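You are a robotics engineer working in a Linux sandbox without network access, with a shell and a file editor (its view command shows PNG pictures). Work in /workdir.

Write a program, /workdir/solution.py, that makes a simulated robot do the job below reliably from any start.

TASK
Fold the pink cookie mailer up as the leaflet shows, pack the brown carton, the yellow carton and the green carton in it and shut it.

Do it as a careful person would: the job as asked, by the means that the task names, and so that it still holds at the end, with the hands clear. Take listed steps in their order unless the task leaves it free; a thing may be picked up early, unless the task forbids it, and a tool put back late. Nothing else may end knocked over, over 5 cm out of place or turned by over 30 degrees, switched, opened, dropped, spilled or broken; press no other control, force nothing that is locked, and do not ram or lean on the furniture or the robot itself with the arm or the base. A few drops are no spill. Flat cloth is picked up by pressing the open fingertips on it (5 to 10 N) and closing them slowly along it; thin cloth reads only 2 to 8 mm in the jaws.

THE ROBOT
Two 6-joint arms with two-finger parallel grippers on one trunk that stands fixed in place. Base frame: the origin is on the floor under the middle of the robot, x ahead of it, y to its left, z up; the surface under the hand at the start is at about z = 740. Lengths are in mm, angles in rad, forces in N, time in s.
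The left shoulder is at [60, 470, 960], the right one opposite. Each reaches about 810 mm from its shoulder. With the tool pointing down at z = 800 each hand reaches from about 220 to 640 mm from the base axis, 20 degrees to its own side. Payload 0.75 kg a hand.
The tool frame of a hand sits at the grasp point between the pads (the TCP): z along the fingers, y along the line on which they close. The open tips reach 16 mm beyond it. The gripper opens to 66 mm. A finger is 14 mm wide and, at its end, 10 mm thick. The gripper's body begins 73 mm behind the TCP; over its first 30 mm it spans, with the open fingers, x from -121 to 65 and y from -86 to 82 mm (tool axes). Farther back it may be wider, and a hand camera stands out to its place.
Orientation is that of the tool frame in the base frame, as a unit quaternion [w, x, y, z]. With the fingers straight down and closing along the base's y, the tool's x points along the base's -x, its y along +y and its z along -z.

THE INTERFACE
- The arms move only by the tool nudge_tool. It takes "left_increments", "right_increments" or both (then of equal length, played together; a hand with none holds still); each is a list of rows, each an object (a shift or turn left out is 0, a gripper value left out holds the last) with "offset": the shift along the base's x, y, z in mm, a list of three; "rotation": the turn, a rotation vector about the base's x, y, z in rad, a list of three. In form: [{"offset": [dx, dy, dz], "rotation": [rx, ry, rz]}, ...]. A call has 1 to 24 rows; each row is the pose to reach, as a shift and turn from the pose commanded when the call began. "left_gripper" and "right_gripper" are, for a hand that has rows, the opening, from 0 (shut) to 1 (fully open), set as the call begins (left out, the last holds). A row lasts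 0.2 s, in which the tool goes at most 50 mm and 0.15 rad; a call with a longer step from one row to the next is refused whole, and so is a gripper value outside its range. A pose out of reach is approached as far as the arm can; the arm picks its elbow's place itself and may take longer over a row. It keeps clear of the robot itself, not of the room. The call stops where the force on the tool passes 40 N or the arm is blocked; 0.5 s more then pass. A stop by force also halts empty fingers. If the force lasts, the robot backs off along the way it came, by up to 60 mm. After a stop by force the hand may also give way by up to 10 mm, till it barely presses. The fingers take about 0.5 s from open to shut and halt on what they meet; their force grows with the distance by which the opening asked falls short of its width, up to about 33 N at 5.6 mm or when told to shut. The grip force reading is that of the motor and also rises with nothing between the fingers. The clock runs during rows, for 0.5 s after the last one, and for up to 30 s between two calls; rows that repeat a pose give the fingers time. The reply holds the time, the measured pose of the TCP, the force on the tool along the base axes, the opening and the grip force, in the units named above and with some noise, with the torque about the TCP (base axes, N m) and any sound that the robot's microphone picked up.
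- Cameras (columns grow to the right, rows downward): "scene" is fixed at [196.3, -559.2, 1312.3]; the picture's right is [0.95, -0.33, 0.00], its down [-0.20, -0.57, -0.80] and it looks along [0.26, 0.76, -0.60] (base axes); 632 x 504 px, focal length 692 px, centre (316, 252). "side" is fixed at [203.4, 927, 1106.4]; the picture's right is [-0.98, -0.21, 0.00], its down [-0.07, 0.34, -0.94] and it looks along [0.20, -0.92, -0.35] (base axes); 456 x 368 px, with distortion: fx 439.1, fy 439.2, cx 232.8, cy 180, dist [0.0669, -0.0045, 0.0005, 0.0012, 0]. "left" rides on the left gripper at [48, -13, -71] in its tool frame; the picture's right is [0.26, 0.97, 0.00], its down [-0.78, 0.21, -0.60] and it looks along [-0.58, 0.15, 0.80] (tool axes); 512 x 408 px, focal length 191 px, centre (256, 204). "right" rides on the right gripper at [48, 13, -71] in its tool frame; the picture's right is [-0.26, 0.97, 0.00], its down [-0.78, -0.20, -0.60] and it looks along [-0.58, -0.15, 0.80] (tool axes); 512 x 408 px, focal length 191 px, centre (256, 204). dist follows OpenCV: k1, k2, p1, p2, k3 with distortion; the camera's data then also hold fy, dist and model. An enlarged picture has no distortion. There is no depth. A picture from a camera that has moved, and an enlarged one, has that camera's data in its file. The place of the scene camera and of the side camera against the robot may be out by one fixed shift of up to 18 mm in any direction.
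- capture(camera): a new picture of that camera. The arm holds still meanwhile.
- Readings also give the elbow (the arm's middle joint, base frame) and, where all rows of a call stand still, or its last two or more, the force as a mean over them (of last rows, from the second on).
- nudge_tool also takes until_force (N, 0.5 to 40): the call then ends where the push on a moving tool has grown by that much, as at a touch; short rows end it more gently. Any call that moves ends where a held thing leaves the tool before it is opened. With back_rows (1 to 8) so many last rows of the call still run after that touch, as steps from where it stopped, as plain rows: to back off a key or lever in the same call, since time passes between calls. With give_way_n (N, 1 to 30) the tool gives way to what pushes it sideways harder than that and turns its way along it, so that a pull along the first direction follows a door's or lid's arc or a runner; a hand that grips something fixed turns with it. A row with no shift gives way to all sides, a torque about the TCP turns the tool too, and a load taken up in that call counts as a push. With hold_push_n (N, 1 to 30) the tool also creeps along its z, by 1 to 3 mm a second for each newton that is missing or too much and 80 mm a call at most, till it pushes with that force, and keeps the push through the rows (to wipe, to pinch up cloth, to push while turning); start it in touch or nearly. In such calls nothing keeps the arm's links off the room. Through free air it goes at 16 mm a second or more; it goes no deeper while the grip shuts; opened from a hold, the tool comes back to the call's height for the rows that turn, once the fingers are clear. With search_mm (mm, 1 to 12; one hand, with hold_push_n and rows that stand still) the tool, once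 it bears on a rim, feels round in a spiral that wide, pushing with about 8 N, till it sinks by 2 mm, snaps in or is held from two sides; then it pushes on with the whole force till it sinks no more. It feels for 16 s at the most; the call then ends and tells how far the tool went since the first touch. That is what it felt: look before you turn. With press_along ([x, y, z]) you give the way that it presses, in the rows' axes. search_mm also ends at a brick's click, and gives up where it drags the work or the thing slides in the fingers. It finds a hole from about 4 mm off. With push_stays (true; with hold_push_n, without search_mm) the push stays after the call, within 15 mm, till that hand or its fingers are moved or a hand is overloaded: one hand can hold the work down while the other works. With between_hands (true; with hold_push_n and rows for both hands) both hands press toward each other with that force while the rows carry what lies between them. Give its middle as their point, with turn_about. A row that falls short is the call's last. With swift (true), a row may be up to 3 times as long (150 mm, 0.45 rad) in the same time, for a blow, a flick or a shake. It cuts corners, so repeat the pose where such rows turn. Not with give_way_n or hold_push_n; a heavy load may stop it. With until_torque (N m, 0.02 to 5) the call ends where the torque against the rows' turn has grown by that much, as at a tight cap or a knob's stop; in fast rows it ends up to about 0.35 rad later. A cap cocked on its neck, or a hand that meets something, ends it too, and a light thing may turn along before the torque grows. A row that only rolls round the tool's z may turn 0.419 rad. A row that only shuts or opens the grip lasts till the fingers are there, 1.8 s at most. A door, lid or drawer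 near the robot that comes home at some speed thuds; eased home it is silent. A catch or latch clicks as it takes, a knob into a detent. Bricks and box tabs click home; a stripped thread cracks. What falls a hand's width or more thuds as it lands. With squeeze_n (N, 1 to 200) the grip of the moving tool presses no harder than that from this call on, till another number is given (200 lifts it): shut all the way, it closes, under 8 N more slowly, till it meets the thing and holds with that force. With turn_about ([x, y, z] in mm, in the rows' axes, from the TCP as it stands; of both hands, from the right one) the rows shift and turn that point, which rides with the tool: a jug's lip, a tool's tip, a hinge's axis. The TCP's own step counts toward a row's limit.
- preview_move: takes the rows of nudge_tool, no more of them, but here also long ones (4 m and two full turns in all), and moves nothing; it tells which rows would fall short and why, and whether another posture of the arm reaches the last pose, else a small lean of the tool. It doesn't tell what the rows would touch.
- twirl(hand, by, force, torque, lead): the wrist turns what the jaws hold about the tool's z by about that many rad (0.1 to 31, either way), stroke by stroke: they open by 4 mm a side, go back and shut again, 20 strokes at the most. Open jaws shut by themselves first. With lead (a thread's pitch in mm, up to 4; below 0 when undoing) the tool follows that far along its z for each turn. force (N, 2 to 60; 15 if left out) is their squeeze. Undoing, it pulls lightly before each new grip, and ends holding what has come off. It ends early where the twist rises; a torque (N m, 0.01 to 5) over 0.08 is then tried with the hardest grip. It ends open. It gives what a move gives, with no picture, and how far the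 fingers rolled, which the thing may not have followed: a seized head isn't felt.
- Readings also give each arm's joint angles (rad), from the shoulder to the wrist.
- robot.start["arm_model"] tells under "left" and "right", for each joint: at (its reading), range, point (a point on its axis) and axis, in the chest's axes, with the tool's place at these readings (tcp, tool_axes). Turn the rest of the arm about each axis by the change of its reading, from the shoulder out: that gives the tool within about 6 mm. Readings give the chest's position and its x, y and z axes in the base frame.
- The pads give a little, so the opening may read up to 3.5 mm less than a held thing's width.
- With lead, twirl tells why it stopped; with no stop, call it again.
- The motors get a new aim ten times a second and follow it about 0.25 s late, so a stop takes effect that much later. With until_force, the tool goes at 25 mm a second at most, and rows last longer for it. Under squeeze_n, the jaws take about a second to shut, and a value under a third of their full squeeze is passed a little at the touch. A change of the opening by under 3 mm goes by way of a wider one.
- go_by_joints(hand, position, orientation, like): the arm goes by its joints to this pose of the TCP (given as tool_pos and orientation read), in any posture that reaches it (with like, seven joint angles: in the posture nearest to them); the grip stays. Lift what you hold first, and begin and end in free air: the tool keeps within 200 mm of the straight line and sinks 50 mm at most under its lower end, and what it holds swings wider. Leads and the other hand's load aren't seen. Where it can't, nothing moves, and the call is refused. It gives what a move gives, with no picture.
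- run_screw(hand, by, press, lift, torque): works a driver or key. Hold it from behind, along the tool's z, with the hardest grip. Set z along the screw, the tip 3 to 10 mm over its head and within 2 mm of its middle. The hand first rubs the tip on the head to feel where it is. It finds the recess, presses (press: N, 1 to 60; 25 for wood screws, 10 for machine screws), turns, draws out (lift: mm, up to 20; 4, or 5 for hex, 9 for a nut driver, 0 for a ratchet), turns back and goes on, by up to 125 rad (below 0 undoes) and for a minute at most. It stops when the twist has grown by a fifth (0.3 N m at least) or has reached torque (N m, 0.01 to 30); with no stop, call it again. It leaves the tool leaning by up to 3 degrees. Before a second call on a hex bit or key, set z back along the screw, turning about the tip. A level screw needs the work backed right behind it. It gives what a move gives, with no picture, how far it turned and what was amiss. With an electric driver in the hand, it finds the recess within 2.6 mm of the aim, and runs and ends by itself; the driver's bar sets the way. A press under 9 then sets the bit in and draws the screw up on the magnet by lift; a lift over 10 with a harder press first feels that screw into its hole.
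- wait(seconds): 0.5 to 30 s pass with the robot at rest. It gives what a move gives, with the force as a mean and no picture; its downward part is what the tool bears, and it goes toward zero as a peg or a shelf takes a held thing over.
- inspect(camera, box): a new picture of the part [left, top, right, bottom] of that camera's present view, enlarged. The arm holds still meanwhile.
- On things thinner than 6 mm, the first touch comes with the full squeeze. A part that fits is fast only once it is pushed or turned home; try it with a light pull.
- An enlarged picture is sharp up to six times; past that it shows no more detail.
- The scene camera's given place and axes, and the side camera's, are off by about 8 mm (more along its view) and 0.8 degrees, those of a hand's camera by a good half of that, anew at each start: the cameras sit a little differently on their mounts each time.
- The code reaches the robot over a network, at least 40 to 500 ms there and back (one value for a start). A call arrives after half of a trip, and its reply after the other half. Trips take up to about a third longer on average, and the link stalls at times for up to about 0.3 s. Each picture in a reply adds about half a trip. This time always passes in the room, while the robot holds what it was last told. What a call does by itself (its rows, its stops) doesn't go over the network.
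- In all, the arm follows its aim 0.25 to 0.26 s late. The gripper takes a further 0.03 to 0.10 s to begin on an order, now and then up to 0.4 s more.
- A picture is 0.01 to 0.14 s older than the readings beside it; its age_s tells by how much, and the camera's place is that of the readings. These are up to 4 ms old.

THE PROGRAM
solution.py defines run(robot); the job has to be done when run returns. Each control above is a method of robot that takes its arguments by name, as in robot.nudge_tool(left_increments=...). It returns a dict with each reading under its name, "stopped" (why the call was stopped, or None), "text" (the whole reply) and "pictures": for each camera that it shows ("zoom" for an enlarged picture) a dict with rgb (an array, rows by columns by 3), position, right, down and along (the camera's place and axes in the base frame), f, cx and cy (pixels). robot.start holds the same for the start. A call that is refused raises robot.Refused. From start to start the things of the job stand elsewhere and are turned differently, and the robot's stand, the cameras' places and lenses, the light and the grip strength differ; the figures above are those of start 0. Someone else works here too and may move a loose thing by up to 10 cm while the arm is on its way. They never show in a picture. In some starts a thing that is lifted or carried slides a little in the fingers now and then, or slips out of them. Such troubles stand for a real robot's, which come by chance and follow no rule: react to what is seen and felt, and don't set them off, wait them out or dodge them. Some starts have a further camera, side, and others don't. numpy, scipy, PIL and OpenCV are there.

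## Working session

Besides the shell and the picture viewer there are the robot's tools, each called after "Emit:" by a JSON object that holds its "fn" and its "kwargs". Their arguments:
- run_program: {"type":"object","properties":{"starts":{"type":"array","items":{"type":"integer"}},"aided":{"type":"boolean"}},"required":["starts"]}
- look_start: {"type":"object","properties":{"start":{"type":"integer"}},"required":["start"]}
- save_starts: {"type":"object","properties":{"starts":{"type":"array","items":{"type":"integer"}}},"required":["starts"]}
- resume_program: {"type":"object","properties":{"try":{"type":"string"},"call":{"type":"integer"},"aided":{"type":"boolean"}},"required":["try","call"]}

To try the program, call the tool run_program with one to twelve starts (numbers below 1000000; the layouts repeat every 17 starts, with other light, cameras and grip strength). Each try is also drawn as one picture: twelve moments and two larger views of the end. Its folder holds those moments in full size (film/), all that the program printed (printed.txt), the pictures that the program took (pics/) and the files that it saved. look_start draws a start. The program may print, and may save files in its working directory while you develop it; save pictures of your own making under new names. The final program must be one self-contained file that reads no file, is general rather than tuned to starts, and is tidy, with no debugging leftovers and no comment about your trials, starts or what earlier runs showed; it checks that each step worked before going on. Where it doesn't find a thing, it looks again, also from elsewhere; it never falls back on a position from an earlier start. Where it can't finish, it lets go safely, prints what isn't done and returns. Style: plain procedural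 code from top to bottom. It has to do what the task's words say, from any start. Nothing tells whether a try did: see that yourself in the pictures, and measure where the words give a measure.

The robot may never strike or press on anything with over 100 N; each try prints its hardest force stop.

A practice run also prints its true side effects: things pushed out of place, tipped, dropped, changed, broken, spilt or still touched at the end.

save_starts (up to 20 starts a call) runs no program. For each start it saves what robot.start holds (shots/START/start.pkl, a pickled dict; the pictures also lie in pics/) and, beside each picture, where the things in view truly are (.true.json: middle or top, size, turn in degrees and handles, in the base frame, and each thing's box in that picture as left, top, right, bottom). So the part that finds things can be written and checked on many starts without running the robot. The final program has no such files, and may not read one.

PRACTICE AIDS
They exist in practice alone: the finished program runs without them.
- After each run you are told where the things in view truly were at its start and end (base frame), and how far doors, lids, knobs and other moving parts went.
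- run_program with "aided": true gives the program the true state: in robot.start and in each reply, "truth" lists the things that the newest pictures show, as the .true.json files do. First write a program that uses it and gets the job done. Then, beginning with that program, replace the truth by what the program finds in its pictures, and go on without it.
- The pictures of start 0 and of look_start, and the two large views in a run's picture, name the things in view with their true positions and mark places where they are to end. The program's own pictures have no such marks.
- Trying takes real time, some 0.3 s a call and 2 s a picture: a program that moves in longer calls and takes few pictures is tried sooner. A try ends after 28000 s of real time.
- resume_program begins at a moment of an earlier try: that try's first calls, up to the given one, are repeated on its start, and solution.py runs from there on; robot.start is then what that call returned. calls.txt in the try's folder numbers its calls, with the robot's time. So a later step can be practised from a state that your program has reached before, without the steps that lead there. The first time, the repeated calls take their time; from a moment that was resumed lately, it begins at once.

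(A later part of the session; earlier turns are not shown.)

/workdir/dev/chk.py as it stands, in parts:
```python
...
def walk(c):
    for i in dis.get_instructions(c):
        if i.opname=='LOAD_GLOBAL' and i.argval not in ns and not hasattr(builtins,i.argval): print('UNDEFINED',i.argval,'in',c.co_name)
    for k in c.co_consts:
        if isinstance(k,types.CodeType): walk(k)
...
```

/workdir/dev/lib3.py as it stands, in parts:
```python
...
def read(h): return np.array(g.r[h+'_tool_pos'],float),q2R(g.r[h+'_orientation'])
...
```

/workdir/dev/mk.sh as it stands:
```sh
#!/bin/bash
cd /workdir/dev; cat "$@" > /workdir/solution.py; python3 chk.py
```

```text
truly, at the start (base frame, mm): pink cookie mailer middle [407.0, 256.0, 741.0], turned -102.0 degrees; brown carton middle [506.0, -246.0, 754.0], turned 154.0 degrees; pink cookie mailer inside top [411.0, 255.0, 743.0], turned -102.0 degrees; yellow carton middle [422.0, -128.0, 754.0], turned 77.0 degrees; green carton middle [465.0, 33.0, 754.0], turned -112.0 degrees; pink cookie mailer front wall middle [329.0, 272.0, 741.0], turned to 0.0 degrees (shut 90.0, open 0.0); pink cookie mailer left front ear middle [353.0, 382.0, 741.0], turned to -0.0 degrees (shut 90.0, open 0.0); pink cookie mailer right front ear middle [307.0, 162.0, 741.0], turned to -0.0 degrees (shut 90.0, open 0.0); pink cookie mailer left outer wall middle [432.0, 376.0, 741.0], turned to -0.0 degrees (shut 90.0, open 0.0); pink cookie mailer back wall middle [487.0, 240.0, 741.0], turned to -0.0 degrees (shut 90.0, open 0.0); pink cookie mailer right outer wall middle [383.0, 136.0, 741.0], turned to -0.0 degrees (shut 90.0, open 0.0); pink cookie mailer left wall top middle [439.0, 408.0, 741.0], turned to -0.0 degrees (shut 90.0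, open 0.0); pink cookie mailer right wall top middle [376.0, 104.0, 741.0], turned to -0.0 degrees (shut 90.0, open 0.0); pink cookie mailer left back ear middle [508.0, 350.0, 741.0], turned to 0.0 degrees (shut 90.0, open 0.0); pink cookie mailer right back ear middle [462.0, 130.0, 741.0], turned to 0.0 degrees (shut 90.0, open 0.0); pink cookie mailer left inner wall middle [445.0, 439.0, 741.0], turned to -0.0 degrees (shut 90.0, open 0.0)
truly, at the end (base frame, mm): pink cookie mailer middle [395.0, 0.0, 741.0], turned -101.0 degrees; green carton middle [392.0, -42.0, 757.0], turned -101.0 degrees; orange star disc middle [368.0, -336.0, 760.0], turned -90.0 degrees; yellow flower disc middle [288.0, -336.0, 760.0], turned -90.0 degrees; wooden disc rest middle [368.0, -336.0, 749.0], turned -90.0 degrees; blue clover disc middle [448.0, -336.0, 760.0], turned -90.0 degrees; press foot ring middle [328.0, -461.0, 752.0], turned -90.0 degrees; clear press barrel middle [498.0, -416.0, 787.0], turned -90.0 degrees; red press knob middle [543.0, -336.0, 754.0], turned -90.0 degrees; pink cookie mailer right wall top middle [378.0, -89.0, 800.0], turned to 89.2 degrees (shut 90.0, open 0.0); pink cookie mailer left wall top middle [413.0, 88.0, 800.0], turned to 87.7 degrees (shut 90.0, open 0.0); press plunger middle [498.0, -501.0, 785.0], turned -90.0 degrees; pink cookie mailer right outer wall middle [377.0, -92.0, 771.0], turned to 89.5 degrees (shut 90.0, open 0.0); pink cookie mailer left outer wall middle [414.0, 91.0, 771.0], turned to 89.5 degrees (shut 90.0, open 0.0); pink cookie mailer right inner wall middle [378.0, -85.0, 771.0], turned to 90.1 degrees (shut 90.0, open 0.0); pink cookie mailer right back ear middle [406.0, -94.0, 769.0], turned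 to 89.4 degrees (shut 90.0, open 0.0)
truly, parts that move: pink cookie mailer front wall turns from 90 (shut) to 0 (open) degrees: 0 at the start, -11.9 to 142.2 on the way, 89 at the end; pink cookie mailer left front ear turns from 90 (shut) to 0 (open) degrees: -0 at the start, -41.8 to 155.5 on the way, 89.4 at the end; pink cookie mailer right front ear turns from 90 (shut) to 0 (open) degrees: -0 at the start, -12.1 to 144.9 on the way, 89.4 at the end; pink cookie mailer left outer wall turns from 90 (shut) to 0 (open) degrees: -0 at the start, -0.9 to 90.5 on the way, 89.5 at the end; pink cookie mailer back wall turns from 90 (shut) to 0 (open) degrees: -0 at the start, -0 to 92.7 on the way, 91.3 at the end; pink cookie mailer right outer wall turns from 90 (shut) to 0 (open) degrees: -0 at the start, -2.5 to 90.4 on the way, 89.5 at the end; pink cookie mailer left wall top turns from 90 (shut) to 0 (open) degrees: -0 at the start, -0 to 97.5 on the way, 87.7 at the end; pink cookie mailer right wall top turns from 90 (shut) to 0 (open) degrees: -0 at the start, -0 to 94.7 on the way, 89.2 at the end
cal 47 127.0 [402.9 255.6 -11.3] ['scene', 'side'] off [-4.1 -0.4] 0.7
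set_aside: the yellow carton isn't in the fingers
131 t280  [403 256 -11] > slide_blank
152 t322  [324 150  21] > rfb
   STOP 168 t353 scoop_front:1528<raise_front_and_back:1562 l tip[   
raise_front_and_back: stopped in row 14 (left hand): the force on the tool passed its limit at 40 N (the readings are from after the stop); the commanded pose is now the measured one
182 t372 front=6 [326 152  22] > rfb
244 t495 front=38 back=72 [392  22   5] > crease_front
262 t540 front=85 lfe=-22 rfe=-3 [408  25  12] > fold_ears left
292 t604 back=77 tuck=3 lfe=91 lbe=82 lt=3 [377  19   1] > fold_ears right
322 t669 rfe=85 rbe=78 [375  23   0] > shut_side left
   344 righted seen b91 l-3 true b90 l-3 felt-true [-2.6 -0.7  0.4] seen-true [2.6 2.3 0.2]
   377 track True li 82/91
    b89f?o90 click@click_side:1798
377 t754 back=90 lbe=90 lo=90 lt=95 li=82 rw=3 [372  23   0] > shut_side right
    click@click_side:1799
427 t837 front=90 back=85 rfe=89 rbe=90 ro=89 rt=91 ri=86 [369  17  -1] > pack brown
   450 held [ 2.9 37.2 17. ] tilt 1 tip [-1.4 39.9 23.9] w39.0 slide 0
466 t896  [369  20  -2] > pack yellow
   490 held [ 4.4 -0.5 27. ] tilt 2 tip [-1.3  1.5 34.8] w39.2 slide 0
506 t956 lt=91 li=86 [368  20  -2] > pack green
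   529 held [  8.  -43.6  34. ] tilt 1 tip [  3.4 -41.9  34.3] w38.7 slide -3
539 t1000  [369  20  -2] > fold_flaps left
581 t1082 tuck=56 lw=95 ri=91 [373  16   0] > fold_flaps right
609 t1131 rw=97 [386   1  -8] > lower_lid
623 t1158 back=91 lid=25 [384  -1 -12] > lead_tuck_in
   658 track True lt 99/88
    67/110 68/105 68/105 79/99 85/94 91/88 91/88
The mailer is folded, packed and shut.
END 659 t1217 real 03:53+1927 pics 208 cpu 22 | front=89 back=92 lid=89 tuck=85 lfe=89 lbe=90 lw=94 lo=90 lt=99 li=89 rfe=90 rbe=91 rw=96 ro=91 rt=96 ri=90 [390.3  -0.5 -11. ]

start 47: the program ran to its end; ended at 1412 s after 688 calls; force stops 1, the hardest at 40 N; side effects: none; picture: runs/115_start47/film.png
truly, at the start (base frame, mm): pink cookie mailer middle [403.0, 130.0, 741.0], turned -128.0 degrees; brown carton middle [333.0, -163.0, 754.0], turned -83.0 degrees; pink cookie mailer inside top [406.0, 127.0, 743.0], turned -128.0 degrees; yellow carton middle [443.0, -192.0, 754.0], turned 20.0 degrees; green carton middle [592.0, -176.0, 754.0], turned 14.0 degrees; pink cookie mailer right lid wing middle [466.0, -50.0, 741.0], turned to 0.0 degrees (shut 90.0, open 0.0); pink cookie mailer right back ear middle [397.0, -8.0, 741.0], turned to 0.0 degrees (shut 90.0, open 0.0); pink cookie mailer right inner wall middle [289.0, -18.0, 741.0], turned to -0.0 degrees (shut 90.0, open 0.0); pink cookie mailer right wall top middle [308.0, 7.0, 741.0], turned to -0.0 degrees (shut 90.0, open 0.0); orange star disc middle [418.0, -386.0, 760.0], turned -90.0 degrees; pink cookie mailer right outer wall middle [328.0, 32.0, 741.0], turned to -0.0 degrees (shut 90.0, open 0.0); yellow flower disc middle [338.0, -386.0, 760.0], turned -90.0 degrees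; pink cookie mailer right front ear middle [272.0, 89.0, 741.0], turned to -0.0 degrees (shut 90.0, open 0.0); wooden disc rest middle [418.0, -386.0, 749.0], turned -90.0 degrees; blue clover disc middle [498.0, -386.0, 760.0], turned -90.0 degrees; pink cookie mailer front wall middle [339.0, 178.0, 741.0], turned to 0.0 degrees (shut 90.0, open 0.0)
truly, at the end (base frame, mm): pink cookie mailer middle [393.0, 3.0, 741.0], turned -103.0 degrees; pink cookie mailer inside top [397.0, 2.0, 743.0], turned -103.0 degrees; yellow carton middle [401.0, 3.0, 757.0], turned -103.0 degrees; green carton middle [385.0, -37.0, 757.0], turned 78.0 degrees; yellow flower disc middle [338.0, -386.0, 760.0], turned -90.0 degrees; orange star disc middle [418.0, -386.0, 760.0], turned -90.0 degrees; wooden disc rest middle [418.0, -386.0, 749.0], turned -90.0 degrees; blue clover disc middle [498.0, -386.0, 760.0], turned -90.0 degrees; press foot ring middle [378.0, -511.0, 752.0], turned -90.0 degrees; pink cookie mailer right wall top middle [373.0, -85.0, 800.0], turned to 90.1 degrees (shut 90.0, open 0.0); pink cookie mailer left wall top middle [414.0, 91.0, 800.0], turned to 86.7 degrees (shut 90.0, open 0.0); clear press barrel middle [548.0, -466.0, 787.0], turned -90.0 degrees; pink cookie mailer right outer wall middle [372.0, -88.0, 771.0], turned to 89.5 degrees (shut 90.0, open 0.0); pink cookie mailer left outer wall middle [415.0, 94.0, 771.0], turned to 89.5 degrees (shut 90.0, open 0.0); pink cookie mailer right front ear middle [344.0, -78.0, 769.0], turned to 89.4 degrees (shut 90.0, open 0.0); pink cookie mailer right inner wall middle [374.0, -81.0, 771.0], turned to 89.2 degrees (shut 90.0, open 0.0)
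truly, parts that move: pink cookie mailer right lid wing turns from 90 (shut) to 0 (open) degrees: 0 at the start, -0.8 to 161.4 on the way, 95.4 at the end; pink cookie mailer right back ear turns from 90 (shut) to 0 (open) degrees: 0 at the start, -3.8 to 131.2 on the way, 89.4 at the end; pink cookie mailer right inner wall turns from 90 (shut) to 0 (open) degrees: -0 at the start, -0 to 110.1 on the way, 89.2 at the end; pink cookie mailer right wall top turns from 90 (shut) to 0 (open) degrees: -0 at the start, -0.3 to 92.5 on the way, 90.1 at the end; pink cookie mailer right outer wall turns from 90 (shut) to 0 (open) degrees: -0 at the start, -1.8 to 90.5 on the way, 89.5 at the end; pink cookie mailer right front ear turns from 90 (shut) to 0 (open) degrees: -0 at the start, -8.6 to 151 on the way, 89.4 at the end; pink cookie mailer front wall turns from 90 (shut) to 0 (open) degrees: 0 at the start, -14.9 to 140.6 on the way, 89.1 at the end; pink cookie mailer left front ear turns from 90 (shut) to 0 (open) degrees: -0 at the start, -38.5 to 144.7 on the way, 89.4 at the end
cal 48 113.7 [401.6 131.7 -36.9] ['scene', 'side'] off [-1.4  1.7] 1.1
96 t206  [402 132 -37] > slide_blank
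   110 track False
121 t254 front=3 [351 142  13] > slide_blank
140 t290 lfe=4 lbe=3 lo=4 [324 137  24] > rfb
   STOP 156 t325 scoop_front:1528<raise_front_and_back:1562 l tip[   
raise_front_and_back: stopped in row 7 (left hand): the force on the tool passed its limit at 40 N (the readings are from after the stop); the commanded pose is now the measured one
170 t347  [329 135  24] > rfb
233 t491 front=38 back=71 lfe=0 lbe=-0 [394  16   5] > crease_front
   251 track True lfe 1/-19
251 t540 front=84 lo=-1 rbe=3 [416  22  14] > fold_ears left
   263 track True lfe -4/-19
281 t613 back=76 lfe=85 lbe=85 [377  20   0] > fold_ears right
312 t688 rfe=90 rbe=77 [373  18  -1] > shut_side left
   333 righted seen b90 l-1 true b90 l-2 felt-true [-6.4 -2.   0. ] seen-true [-0.6 -2.5 -0.5]
    b91f?o90 b91f?o90 click@rock:1785
378 t805 back=89 lfe=90 lbe=90 lo=90 lt=91 li=92 rt=3 [369  20  -1] > shut_side right
    click@click_side:1798
429 t903 front=90 back=85 rbe=90 ro=91 rt=87 ri=90 [379  21  -1] > pack brown
   452 held [ 5.7 43.5 30. ] tilt 0 tip [ 2.3 44.4 30.3] w38.6 slide -1
468 t975  [378  21  -1] > pack yellow
   493 held [ 4.8  2.4 34. ] tilt 0 tip [ 1.4  2.8 38.2] w38.9 slide 2
509 t1048 lt=88 rbe=94 rt=83 ri=93 [378  21  -1] > pack green
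537 t1107  [379  20  -1] > pack green
   559 held [ -1.4 -40.9  33. ] tilt 1 tip [ -1.3 -39.   37.3] w38.8 slide 0
569 t1156 rt=88 [378  21  -1] > fold_flaps left
610 t1247 tuck=57 lw=96 rt=83 ri=96 [379  16  -2] > fold_flaps right
638 t1306 li=89 rbe=90 rw=98 rt=89 ri=89 [387   6  -7] > lower_lid
652 t1338 back=92 lid=25 rw=103 [385   0 -14] > lead_tuck_in
    64/112 66/105 66/105 82/97 87/93 91/88 91/88
The mailer is folded, packed and shut.
END 688 t1412 real 03:52+2197 pics 226 cpu 30 | front=90 back=92 lid=89 tuck=85 lfe=90 lbe=91 lw=96 lo=91 lt=87 li=90 rfe=90 rbe=90 rw=104 ro=91 rt=92 ri=90 [393.7   7.3 -12.6]

start 43: the program ran to its end; ended at 1261 s after 628 calls; force stops 0; side effects: none; picture: runs/115_start43/film.png
truly, at the start (base frame, mm): pink cookie mailer middle [251.0, 62.0, 741.0], turned -101.0 degrees; brown carton middle [323.0, -202.0, 754.0], turned -5.0 degrees; pink cookie mailer inside top [254.0, 61.0, 743.0], turned -101.0 degrees; yellow carton middle [525.0, -94.0, 754.0], turned 89.0 degrees; green carton middle [419.0, -224.0, 754.0], turned -177.0 degrees; pink cookie mailer back wall middle [330.0, 47.0, 741.0], turned to -0.0 degrees (shut 90.0, open 0.0); pink cookie mailer front wall middle [172.0, 77.0, 741.0], turned to 0.0 degrees (shut 90.0, open 0.0); pink cookie mailer left back ear middle [349.0, 158.0, 741.0], turned to 0.0 degrees (shut 90.0, open 0.0); pink cookie mailer left outer wall middle [273.0, 182.0, 741.0], turned to -0.0 degrees (shut 90.0, open 0.0); pink cookie mailer lid middle [407.0, 32.0, 741.0], turned to -0.0 degrees (shut 90.0, open 0.0); pink cookie mailer right back ear middle [307.0, -63.0, 741.0], turned to 0.0 degrees (shut 90.0, open 0.0); pink cookie mailer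 right outer wall middle [228.0, -59.0, 741.0], turned to -0.0 degrees (shut 90.0, open 0.0); pink cookie mailer left wall top middle [279.0, 214.0, 741.0], turned to -0.0 degrees (shut 90.0, open 0.0); pink cookie mailer left front ear middle [194.0, 187.0, 741.0], turned to -0.0 degrees (shut 90.0, open 0.0); pink cookie mailer right inner wall middle [216.0, -121.0, 741.0], turned to -0.0 degrees (shut 90.0, open 0.0); pink cookie mailer left lid wing middle [427.0, 134.0, 741.0], turned to 0.0 degrees (shut 90.0, open 0.0)
truly, at the end (base frame, mm): pink cookie mailer middle [387.0, -1.0, 741.0], turned -102.0 degrees; brown carton middle [400.0, 45.0, 757.0], turned 80.0 degrees; pink cookie mailer inside top [391.0, -1.0, 743.0], turned -102.0 degrees; yellow carton middle [395.0, 3.0, 757.0], turned 79.0 degrees; green carton middle [386.0, -42.0, 757.0], turned 78.0 degrees; orange star disc middle [318.0, -486.0, 760.0], turned -90.0 degrees; yellow flower disc middle [238.0, -486.0, 760.0], turned -90.0 degrees; blue clover disc middle [398.0, -486.0, 760.0], turned -90.0 degrees; wooden disc rest middle [318.0, -486.0, 749.0], turned -90.0 degrees; folded green t-shirt middle [321.0, 560.0, 771.0], turned -89.0 degrees; pink cookie mailer right wall top middle [368.0, -89.0, 800.0], turned to 84.9 degrees (shut 90.0, open 0.0); folded green t-shirt middle [313.0, 552.0, 750.0], turned -91.0 degrees; red press knob middle [493.0, -486.0, 754.0], turned -90.0 degrees; pink cookie mailer left wall top middle [406.0, 88.0, 800.0], turned to 90.4 degrees (shut 90.0, open 0.0); clear press barrel middle [448.0, -566.0, 787.0], turned -90.0 degrees; pink cookie mailer right outer wall middle [367.0, -92.0, 771.0], turned to 89.5 degrees (shut 90.0, open 0.0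)
truly, parts that move: pink cookie mailer back wall turns from 90 (shut) to 0 (open) degrees: -0 at the start, -0 to 92.7 on the way, 91.3 at the end; pink cookie mailer front wall turns from 90 (shut) to 0 (open) degrees: 0 at the start, -12.2 to 141.7 on the way, 89.1 at the end; pink cookie mailer left back ear turns from 90 (shut) to 0 (open) degrees: 0 at the start, 0 to 145.8 on the way, 89.5 at the end; pink cookie mailer left outer wall turns from 90 (shut) to 0 (open) degrees: -0 at the start, -0.1 to 90.4 on the way, 89.5 at the end; pink cookie mailer lid turns from 90 (shut) to 0 (open) degrees: -0 at the start, -5 to 91.4 on the way, 91.4 at the end; pink cookie mailer right back ear turns from 90 (shut) to 0 (open) degrees: 0 at the start, -3.9 to 148.8 on the way, 89.5 at the end; pink cookie mailer right outer wall turns from 90 (shut) to 0 (open) degrees: -0 at the start, -1.9 to 90.4 on the way, 89.5 at the end; pink cookie mailer left wall top turns from 90 (shut) to 0 (open) degrees: -0 at the start, -0 to 95.4 on the way, 90.4 at the end
cal 50 113.2 [257.8  60.7 -10.4] ['scene', 'side'] off [ 6.8 -1.3] 0.6
116 t241  [258  61 -10] > slide_blank
136 t279  [319 124  19] > rfb
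213 t452 front=37 back=72 [397  20   7] > crease_front
231 t500 front=84 lfe=-16 [418  24  18] > fold_ears left
260 t569 lfe=86 lbe=83 [377  19   0] > fold_ears right
289 t638 rfe=91 rbe=87 [376  19   0] > shut_side left
   311 righted seen b87 l1 true b89 l-2 felt-true [-1.7  1.1 -0.7] seen-true [-0.6 -0.5  0.2]
    b89f?o90 click@click_side:1798
343 t733 back=90 lfe=90 lbe=89 lo=91 lt=89 li=88 [372  20   2] > shut_side right
    click@click_side:1799
395 t826 front=89 rw=3 ro=90 rt=88 ri=89 [379  17  -1] > pack brown
   419 held [ 4.4 47.6 32. ] tilt 1 tip [ 0.4 46.2 30.4] w38.9 slide 0
435 t896  [378  19  -1] > pack yellow
   453 track True ri 84/95
   460 held [ 7.4  5.3 40. ] tilt 1 tip [ 2.9  3.6 38. ] w39.0 slide -3
476 t966  [378  20  -1] > pack green
   500 held [  6.9 -40.8  40. ] tilt 1 tip [  2.6 -42.3  36.7] w38.9 slide 0
510 t1018  [378  20  -1] > fold_flaps left
550 t1107 back=83 tuck=56 lw=97 [373  10   2] > fold_flaps right
578 t1163 rbe=90 rw=99 [386   1  -7] > lower_lid
592 t1194 back=92 lid=25 [384  -3 -13] > lead_tuck_in
   627 track True rt 95/85
    64/112 66/106 66/106 80/98 86/93 91/88 91/88
The mailer is folded, packed and shut.
END 628 t1261 real 03:52+1948 pics 200 cpu 22 | front=89 back=91 lid=91 tuck=84 lfe=90 lbe=90 lw=97 lo=91 lt=90 li=89 rfe=90 rbe=90 rw=98 ro=91 rt=95 ri=93 [394.   -0.8 -11.8]

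start 42: the program ran to its end; ended at 1072 s after 617 calls; force stops 0; side effects: none; picture: runs/115_start42/film.png
truly, at the start (base frame, mm): pink cookie mailer middle [377.0, 93.0, 741.0], turned -64.0 degrees; brown carton middle [342.0, -130.0, 754.0], turned 79.0 degrees; pink cookie mailer inside top [380.0, 95.0, 743.0], turned -64.0 degrees; yellow carton middle [573.0, -59.0, 754.0], turned -37.0 degrees; green carton middle [549.0, -219.0, 754.0], turned -20.0 degrees; pink cookie mailer front wall middle [305.0, 59.0, 741.0], turned to 0.0 degrees (shut 90.0, open 0.0); pink cookie mailer right inner wall middle [458.0, -74.0, 741.0], turned to -0.0 degrees (shut 90.0, open 0.0); pink cookie mailer right front ear middle [355.0, -42.0, 741.0], turned to -0.0 degrees (shut 90.0, open 0.0); pink cookie mailer left front ear middle [257.0, 160.0, 741.0], turned to -0.0 degrees (shut 90.0, open 0.0); yellow flower disc middle [338.0, -386.0, 760.0], turned -90.0 degrees; pink cookie mailer right wall top middle [444.0, -46.0, 741.0], turned to -0.0 degrees (shut 90.0, open 0.0); orange star disc middle [418.0, -386.0, 760.0], turned -90.0 degrees; pink cookie mailer left outer wall middle [323.0, 204.0, 741.0], turned to -0.0 degrees (shut 90.0, open 0.0); pink cookie mailer back wall middle [449.0, 129.0, 741.0], turned to -0.0 degrees (shut 90.0, open 0.0); wooden disc rest middle [418.0, -386.0, 749.0], turned -90.0 degrees; pink cookie mailer right outer wall middle [430.0, -17.0, 741.0], turned to -0.0 degrees (shut 90.0, open 0.0)
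truly, at the end (base frame, mm): pink cookie mailer middle [383.0, 12.0, 741.0], turned -106.0 degrees; brown carton middle [399.0, 59.0, 757.0], turned -105.0 degrees; yellow carton middle [389.0, 11.0, 757.0], turned 74.0 degrees; green carton middle [376.0, -32.0, 757.0], turned -109.0 degrees; yellow flower disc middle [338.0, -386.0, 760.0], turned -90.0 degrees; orange star disc middle [418.0, -386.0, 760.0], turned -90.0 degrees; wooden disc rest middle [418.0, -386.0, 749.0], turned -90.0 degrees; blue clover disc middle [498.0, -386.0, 760.0], turned -90.0 degrees; press foot ring middle [378.0, -511.0, 752.0], turned -90.0 degrees; pink cookie mailer right wall top middle [358.0, -75.0, 799.0], turned to 91.9 degrees (shut 90.0, open 0.0); pink cookie mailer left wall top middle [408.0, 99.0, 800.0], turned to 90.2 degrees (shut 90.0, open 0.0); clear press barrel middle [548.0, -466.0, 787.0], turned -90.0 degrees; pink cookie mailer left front ear middle [378.0, 107.0, 770.0], turned to 89.4 degrees (shut 90.0, open 0.0); pink cookie mailer right outer wall middle [357.0, -78.0, 771.0], turned to 89.5 degrees (shut 90.0, open 0.0); pink cookie mailer right back ear middle [386.0, -83.0, 769.0], turned to 89.5 degrees (shut 90.0, open 0.0); pink cookie mailer left outer wall middle [409.0, 102.0, 771.0], turned to 89.5 degrees (shut 90.0, open 0.0)
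truly, parts that move: pink cookie mailer front wall turns from 90 (shut) to 0 (open) degrees: 0 at the start, -12.8 to 142.9 on the way, 86.4 at the end; pink cookie mailer right inner wall turns from 90 (shut) to 0 (open) degrees: -0 at the start, -0 to 110.4 on the way, 87.4 at the end; pink cookie mailer right front ear turns from 90 (shut) to 0 (open) degrees: -0 at the start, -13.6 to 156.3 on the way, 89.4 at the end; pink cookie mailer left front ear turns from 90 (shut) to 0 (open) degrees: -0 at the start, -36.6 to 161.3 on the way, 89.4 at the end; pink cookie mailer right wall top turns from 90 (shut) to 0 (open) degrees: -0 at the start, -0 to 99.4 on the way, 91.9 at the end; pink cookie mailer left outer wall turns from 90 (shut) to 0 (open) degrees: -0 at the start, -0.9 to 90.5 on the way, 89.5 at the end; pink cookie mailer back wall turns from 90 (shut) to 0 (open) degrees: -0 at the start, -0 to 92.7 on the way, 91.3 at the end; pink cookie mailer right outer wall turns from 90 (shut) to 0 (open) degrees: -0 at the start, -2.2 to 90.4 on the way, 89.5 at the end
cal 51 108.4 [384.6  89.5  25. ] ['scene', 'side'] off [ 7.6 -3.5] -1.0
123 t243  [385  89  25] > slide_blank
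143 t276  [320 133  25] > rfb
206 t398 front=37 back=73 [389  20   4] > crease_front
224 t440 front=85 lfe=-18 [405  25  13] > fold_ears left
255 t502 lfe=93 lbe=84 rt=5 [375  20   0] > fold_ears right
285 t563 back=76 rfe=91 rbe=85 [382  18   0] > shut_side left
   307 righted seen b91 l-3 true b90 l-2 felt-true [-0.9 -2.1 -0.6] seen-true [-1.2 -1.4 -0.5]
    b89f?o90 click@click_side:1798
336 t639 back=89 lbe=90 lo=89 lt=91 li=87 [378  21   1] > shut_side right
    click@click_side:1798
385 t712 front=89 lfe=89 rbe=90 ro=91 rt=89 ri=88 [379  17   1] > pack brown
   409 held [ 2.2 46.7 25. ] tilt 2 tip [ 0.7 45.8 31.5] w38.8 slide 0
425 t770  [380  21   0] > pack yellow
   449 held [ 3.8  0.7 34. ] tilt 1 tip [ 1.5 -0.2 35.7] w38.9 slide 0
465 t826 tuck=3 li=91 [380  21   0] > pack green
   489 held [  3.3 -41.5  33. ] tilt 0 tip [  1.4 -42.4  35.2] w39.0 slide -1
499 t868  [380  22   0] > fold_flaps left
538 t942 back=84 tuck=56 lw=98 lt=88 [381  16  -1] > fold_flaps right
567 t990 li=88 rw=98 [381  13  -9] > lower_lid
581 t1016 back=92 lid=23 tuck=61 [380   7 -18] > lead_tuck_in
    66/112 66/105 66/105 88/91 89/90 91/88 91/88
The mailer is folded, packed and shut.
END 617 t1072 real 03:52+1731 pics 197 cpu 20 | front=86 back=92 lid=91 tuck=83 lfe=90 lbe=91 lw=97 lo=91 lt=90 li=90 rfe=90 rbe=90 rw=98 ro=90 rt=95 ri=90 [390.9   7.9 -16.8]
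```

```bash
cd /workdir; ls; cat mk.sh; wc -l f/*.py; cat dev/chk.py
```

```text
__pycache__
dev
f
f_105
f_111
f_112
f_114
mk.sh
pics
runs
shots
solution.py
start0
sub.py
v
#!/bin/bash
# mk.sh [VISION=0/1] [RESUME path or -] [STOP step]   ;  mk.sh final
cd /workdir; cat f/p?_*.py > solution.py
if [ "$1" != final ]; then
  R=None; [ -n "$2" ] && [ "$2" != - ] && R="'/workdir/runs/$2'"
  echo -e "\nVISION, RESUME, STOP = ${1:-0}, $R, '$3'" >> solution.py; cat f/dev.py >> solution.py
fi
python3 dev/chk.py
   152 f/dev.py
   401 f/p1_arms.py
   166 f/p2_model.py
   353 f/p3_calib.py
   303 f/p4_look.py
   145 f/p4_mcartons.py
   474 f/p5_fold.py
   165 f/p6_pack.py
   212 f/p7_shut.py
    95 f/p8_run.py
  2466 total
import dis,builtins,types,sys
src=open('/workdir/solution.py').read(); code=compile(src,'solution.py','exec'); ns={}; exec(code,ns)
def walk(c):
    for i in dis.get_instructions(c):
        if i.opname=='LOAD_GLOBAL' and i.argval not in ns and not hasattr(builtins,i.argval): print('UNDEFINED',i.argval,'in',c.co_name)
    for k in c.co_consts:
        if isinstance(k,types.CodeType): walk(k)
walk(code)
```

```bash
cd /workdir; cp -r f f_115; ./mk.sh final; wc -l solution.py; awk 'length>120' solution.py | wc -l; awk 'length>140' solution.py | wc -l; python3 - <<'E'
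import ast,re
src=open('solution.py').read()
t=ast.parse(src)
names=[n.name for n in t.body if isinstance(n,(ast.FunctionDef,ast.ClassDef))]
for n in t.body:
    if isinstance(n,ast.Assign):
        for tg in n.targets:
            for x in ast.walk(tg):
                if isinstance(x,ast.Name): names.append(x.id)
for n in names:
    if len(re.findall(r'\b'+n+r'\b',src))<2: print('unused',n)
for n in t.body:
    if isinstance(n,(ast.Import,ast.ImportFrom)): print(ast.unparse(n))
E
grep -n "open(\|pickle\|truth\|trace\|print(" solution.py | head -50
```

```text
2314 solution.py
1
0
import collections
import itertools
import math
import re
from types import SimpleNamespace
import cv2
import numpy as np
from scipy.optimize import least_squares
from scipy.spatial.transform import Rotation
228:        print(trouble)
2239:            print(f"the {hand} hand couldn't draw back: {trouble}")
2289:        print(f"{step.__name__}: {trouble}")
2310:        print("The mailer is folded, packed and shut.")
2313:        print("The job isn't done:", trouble)
```

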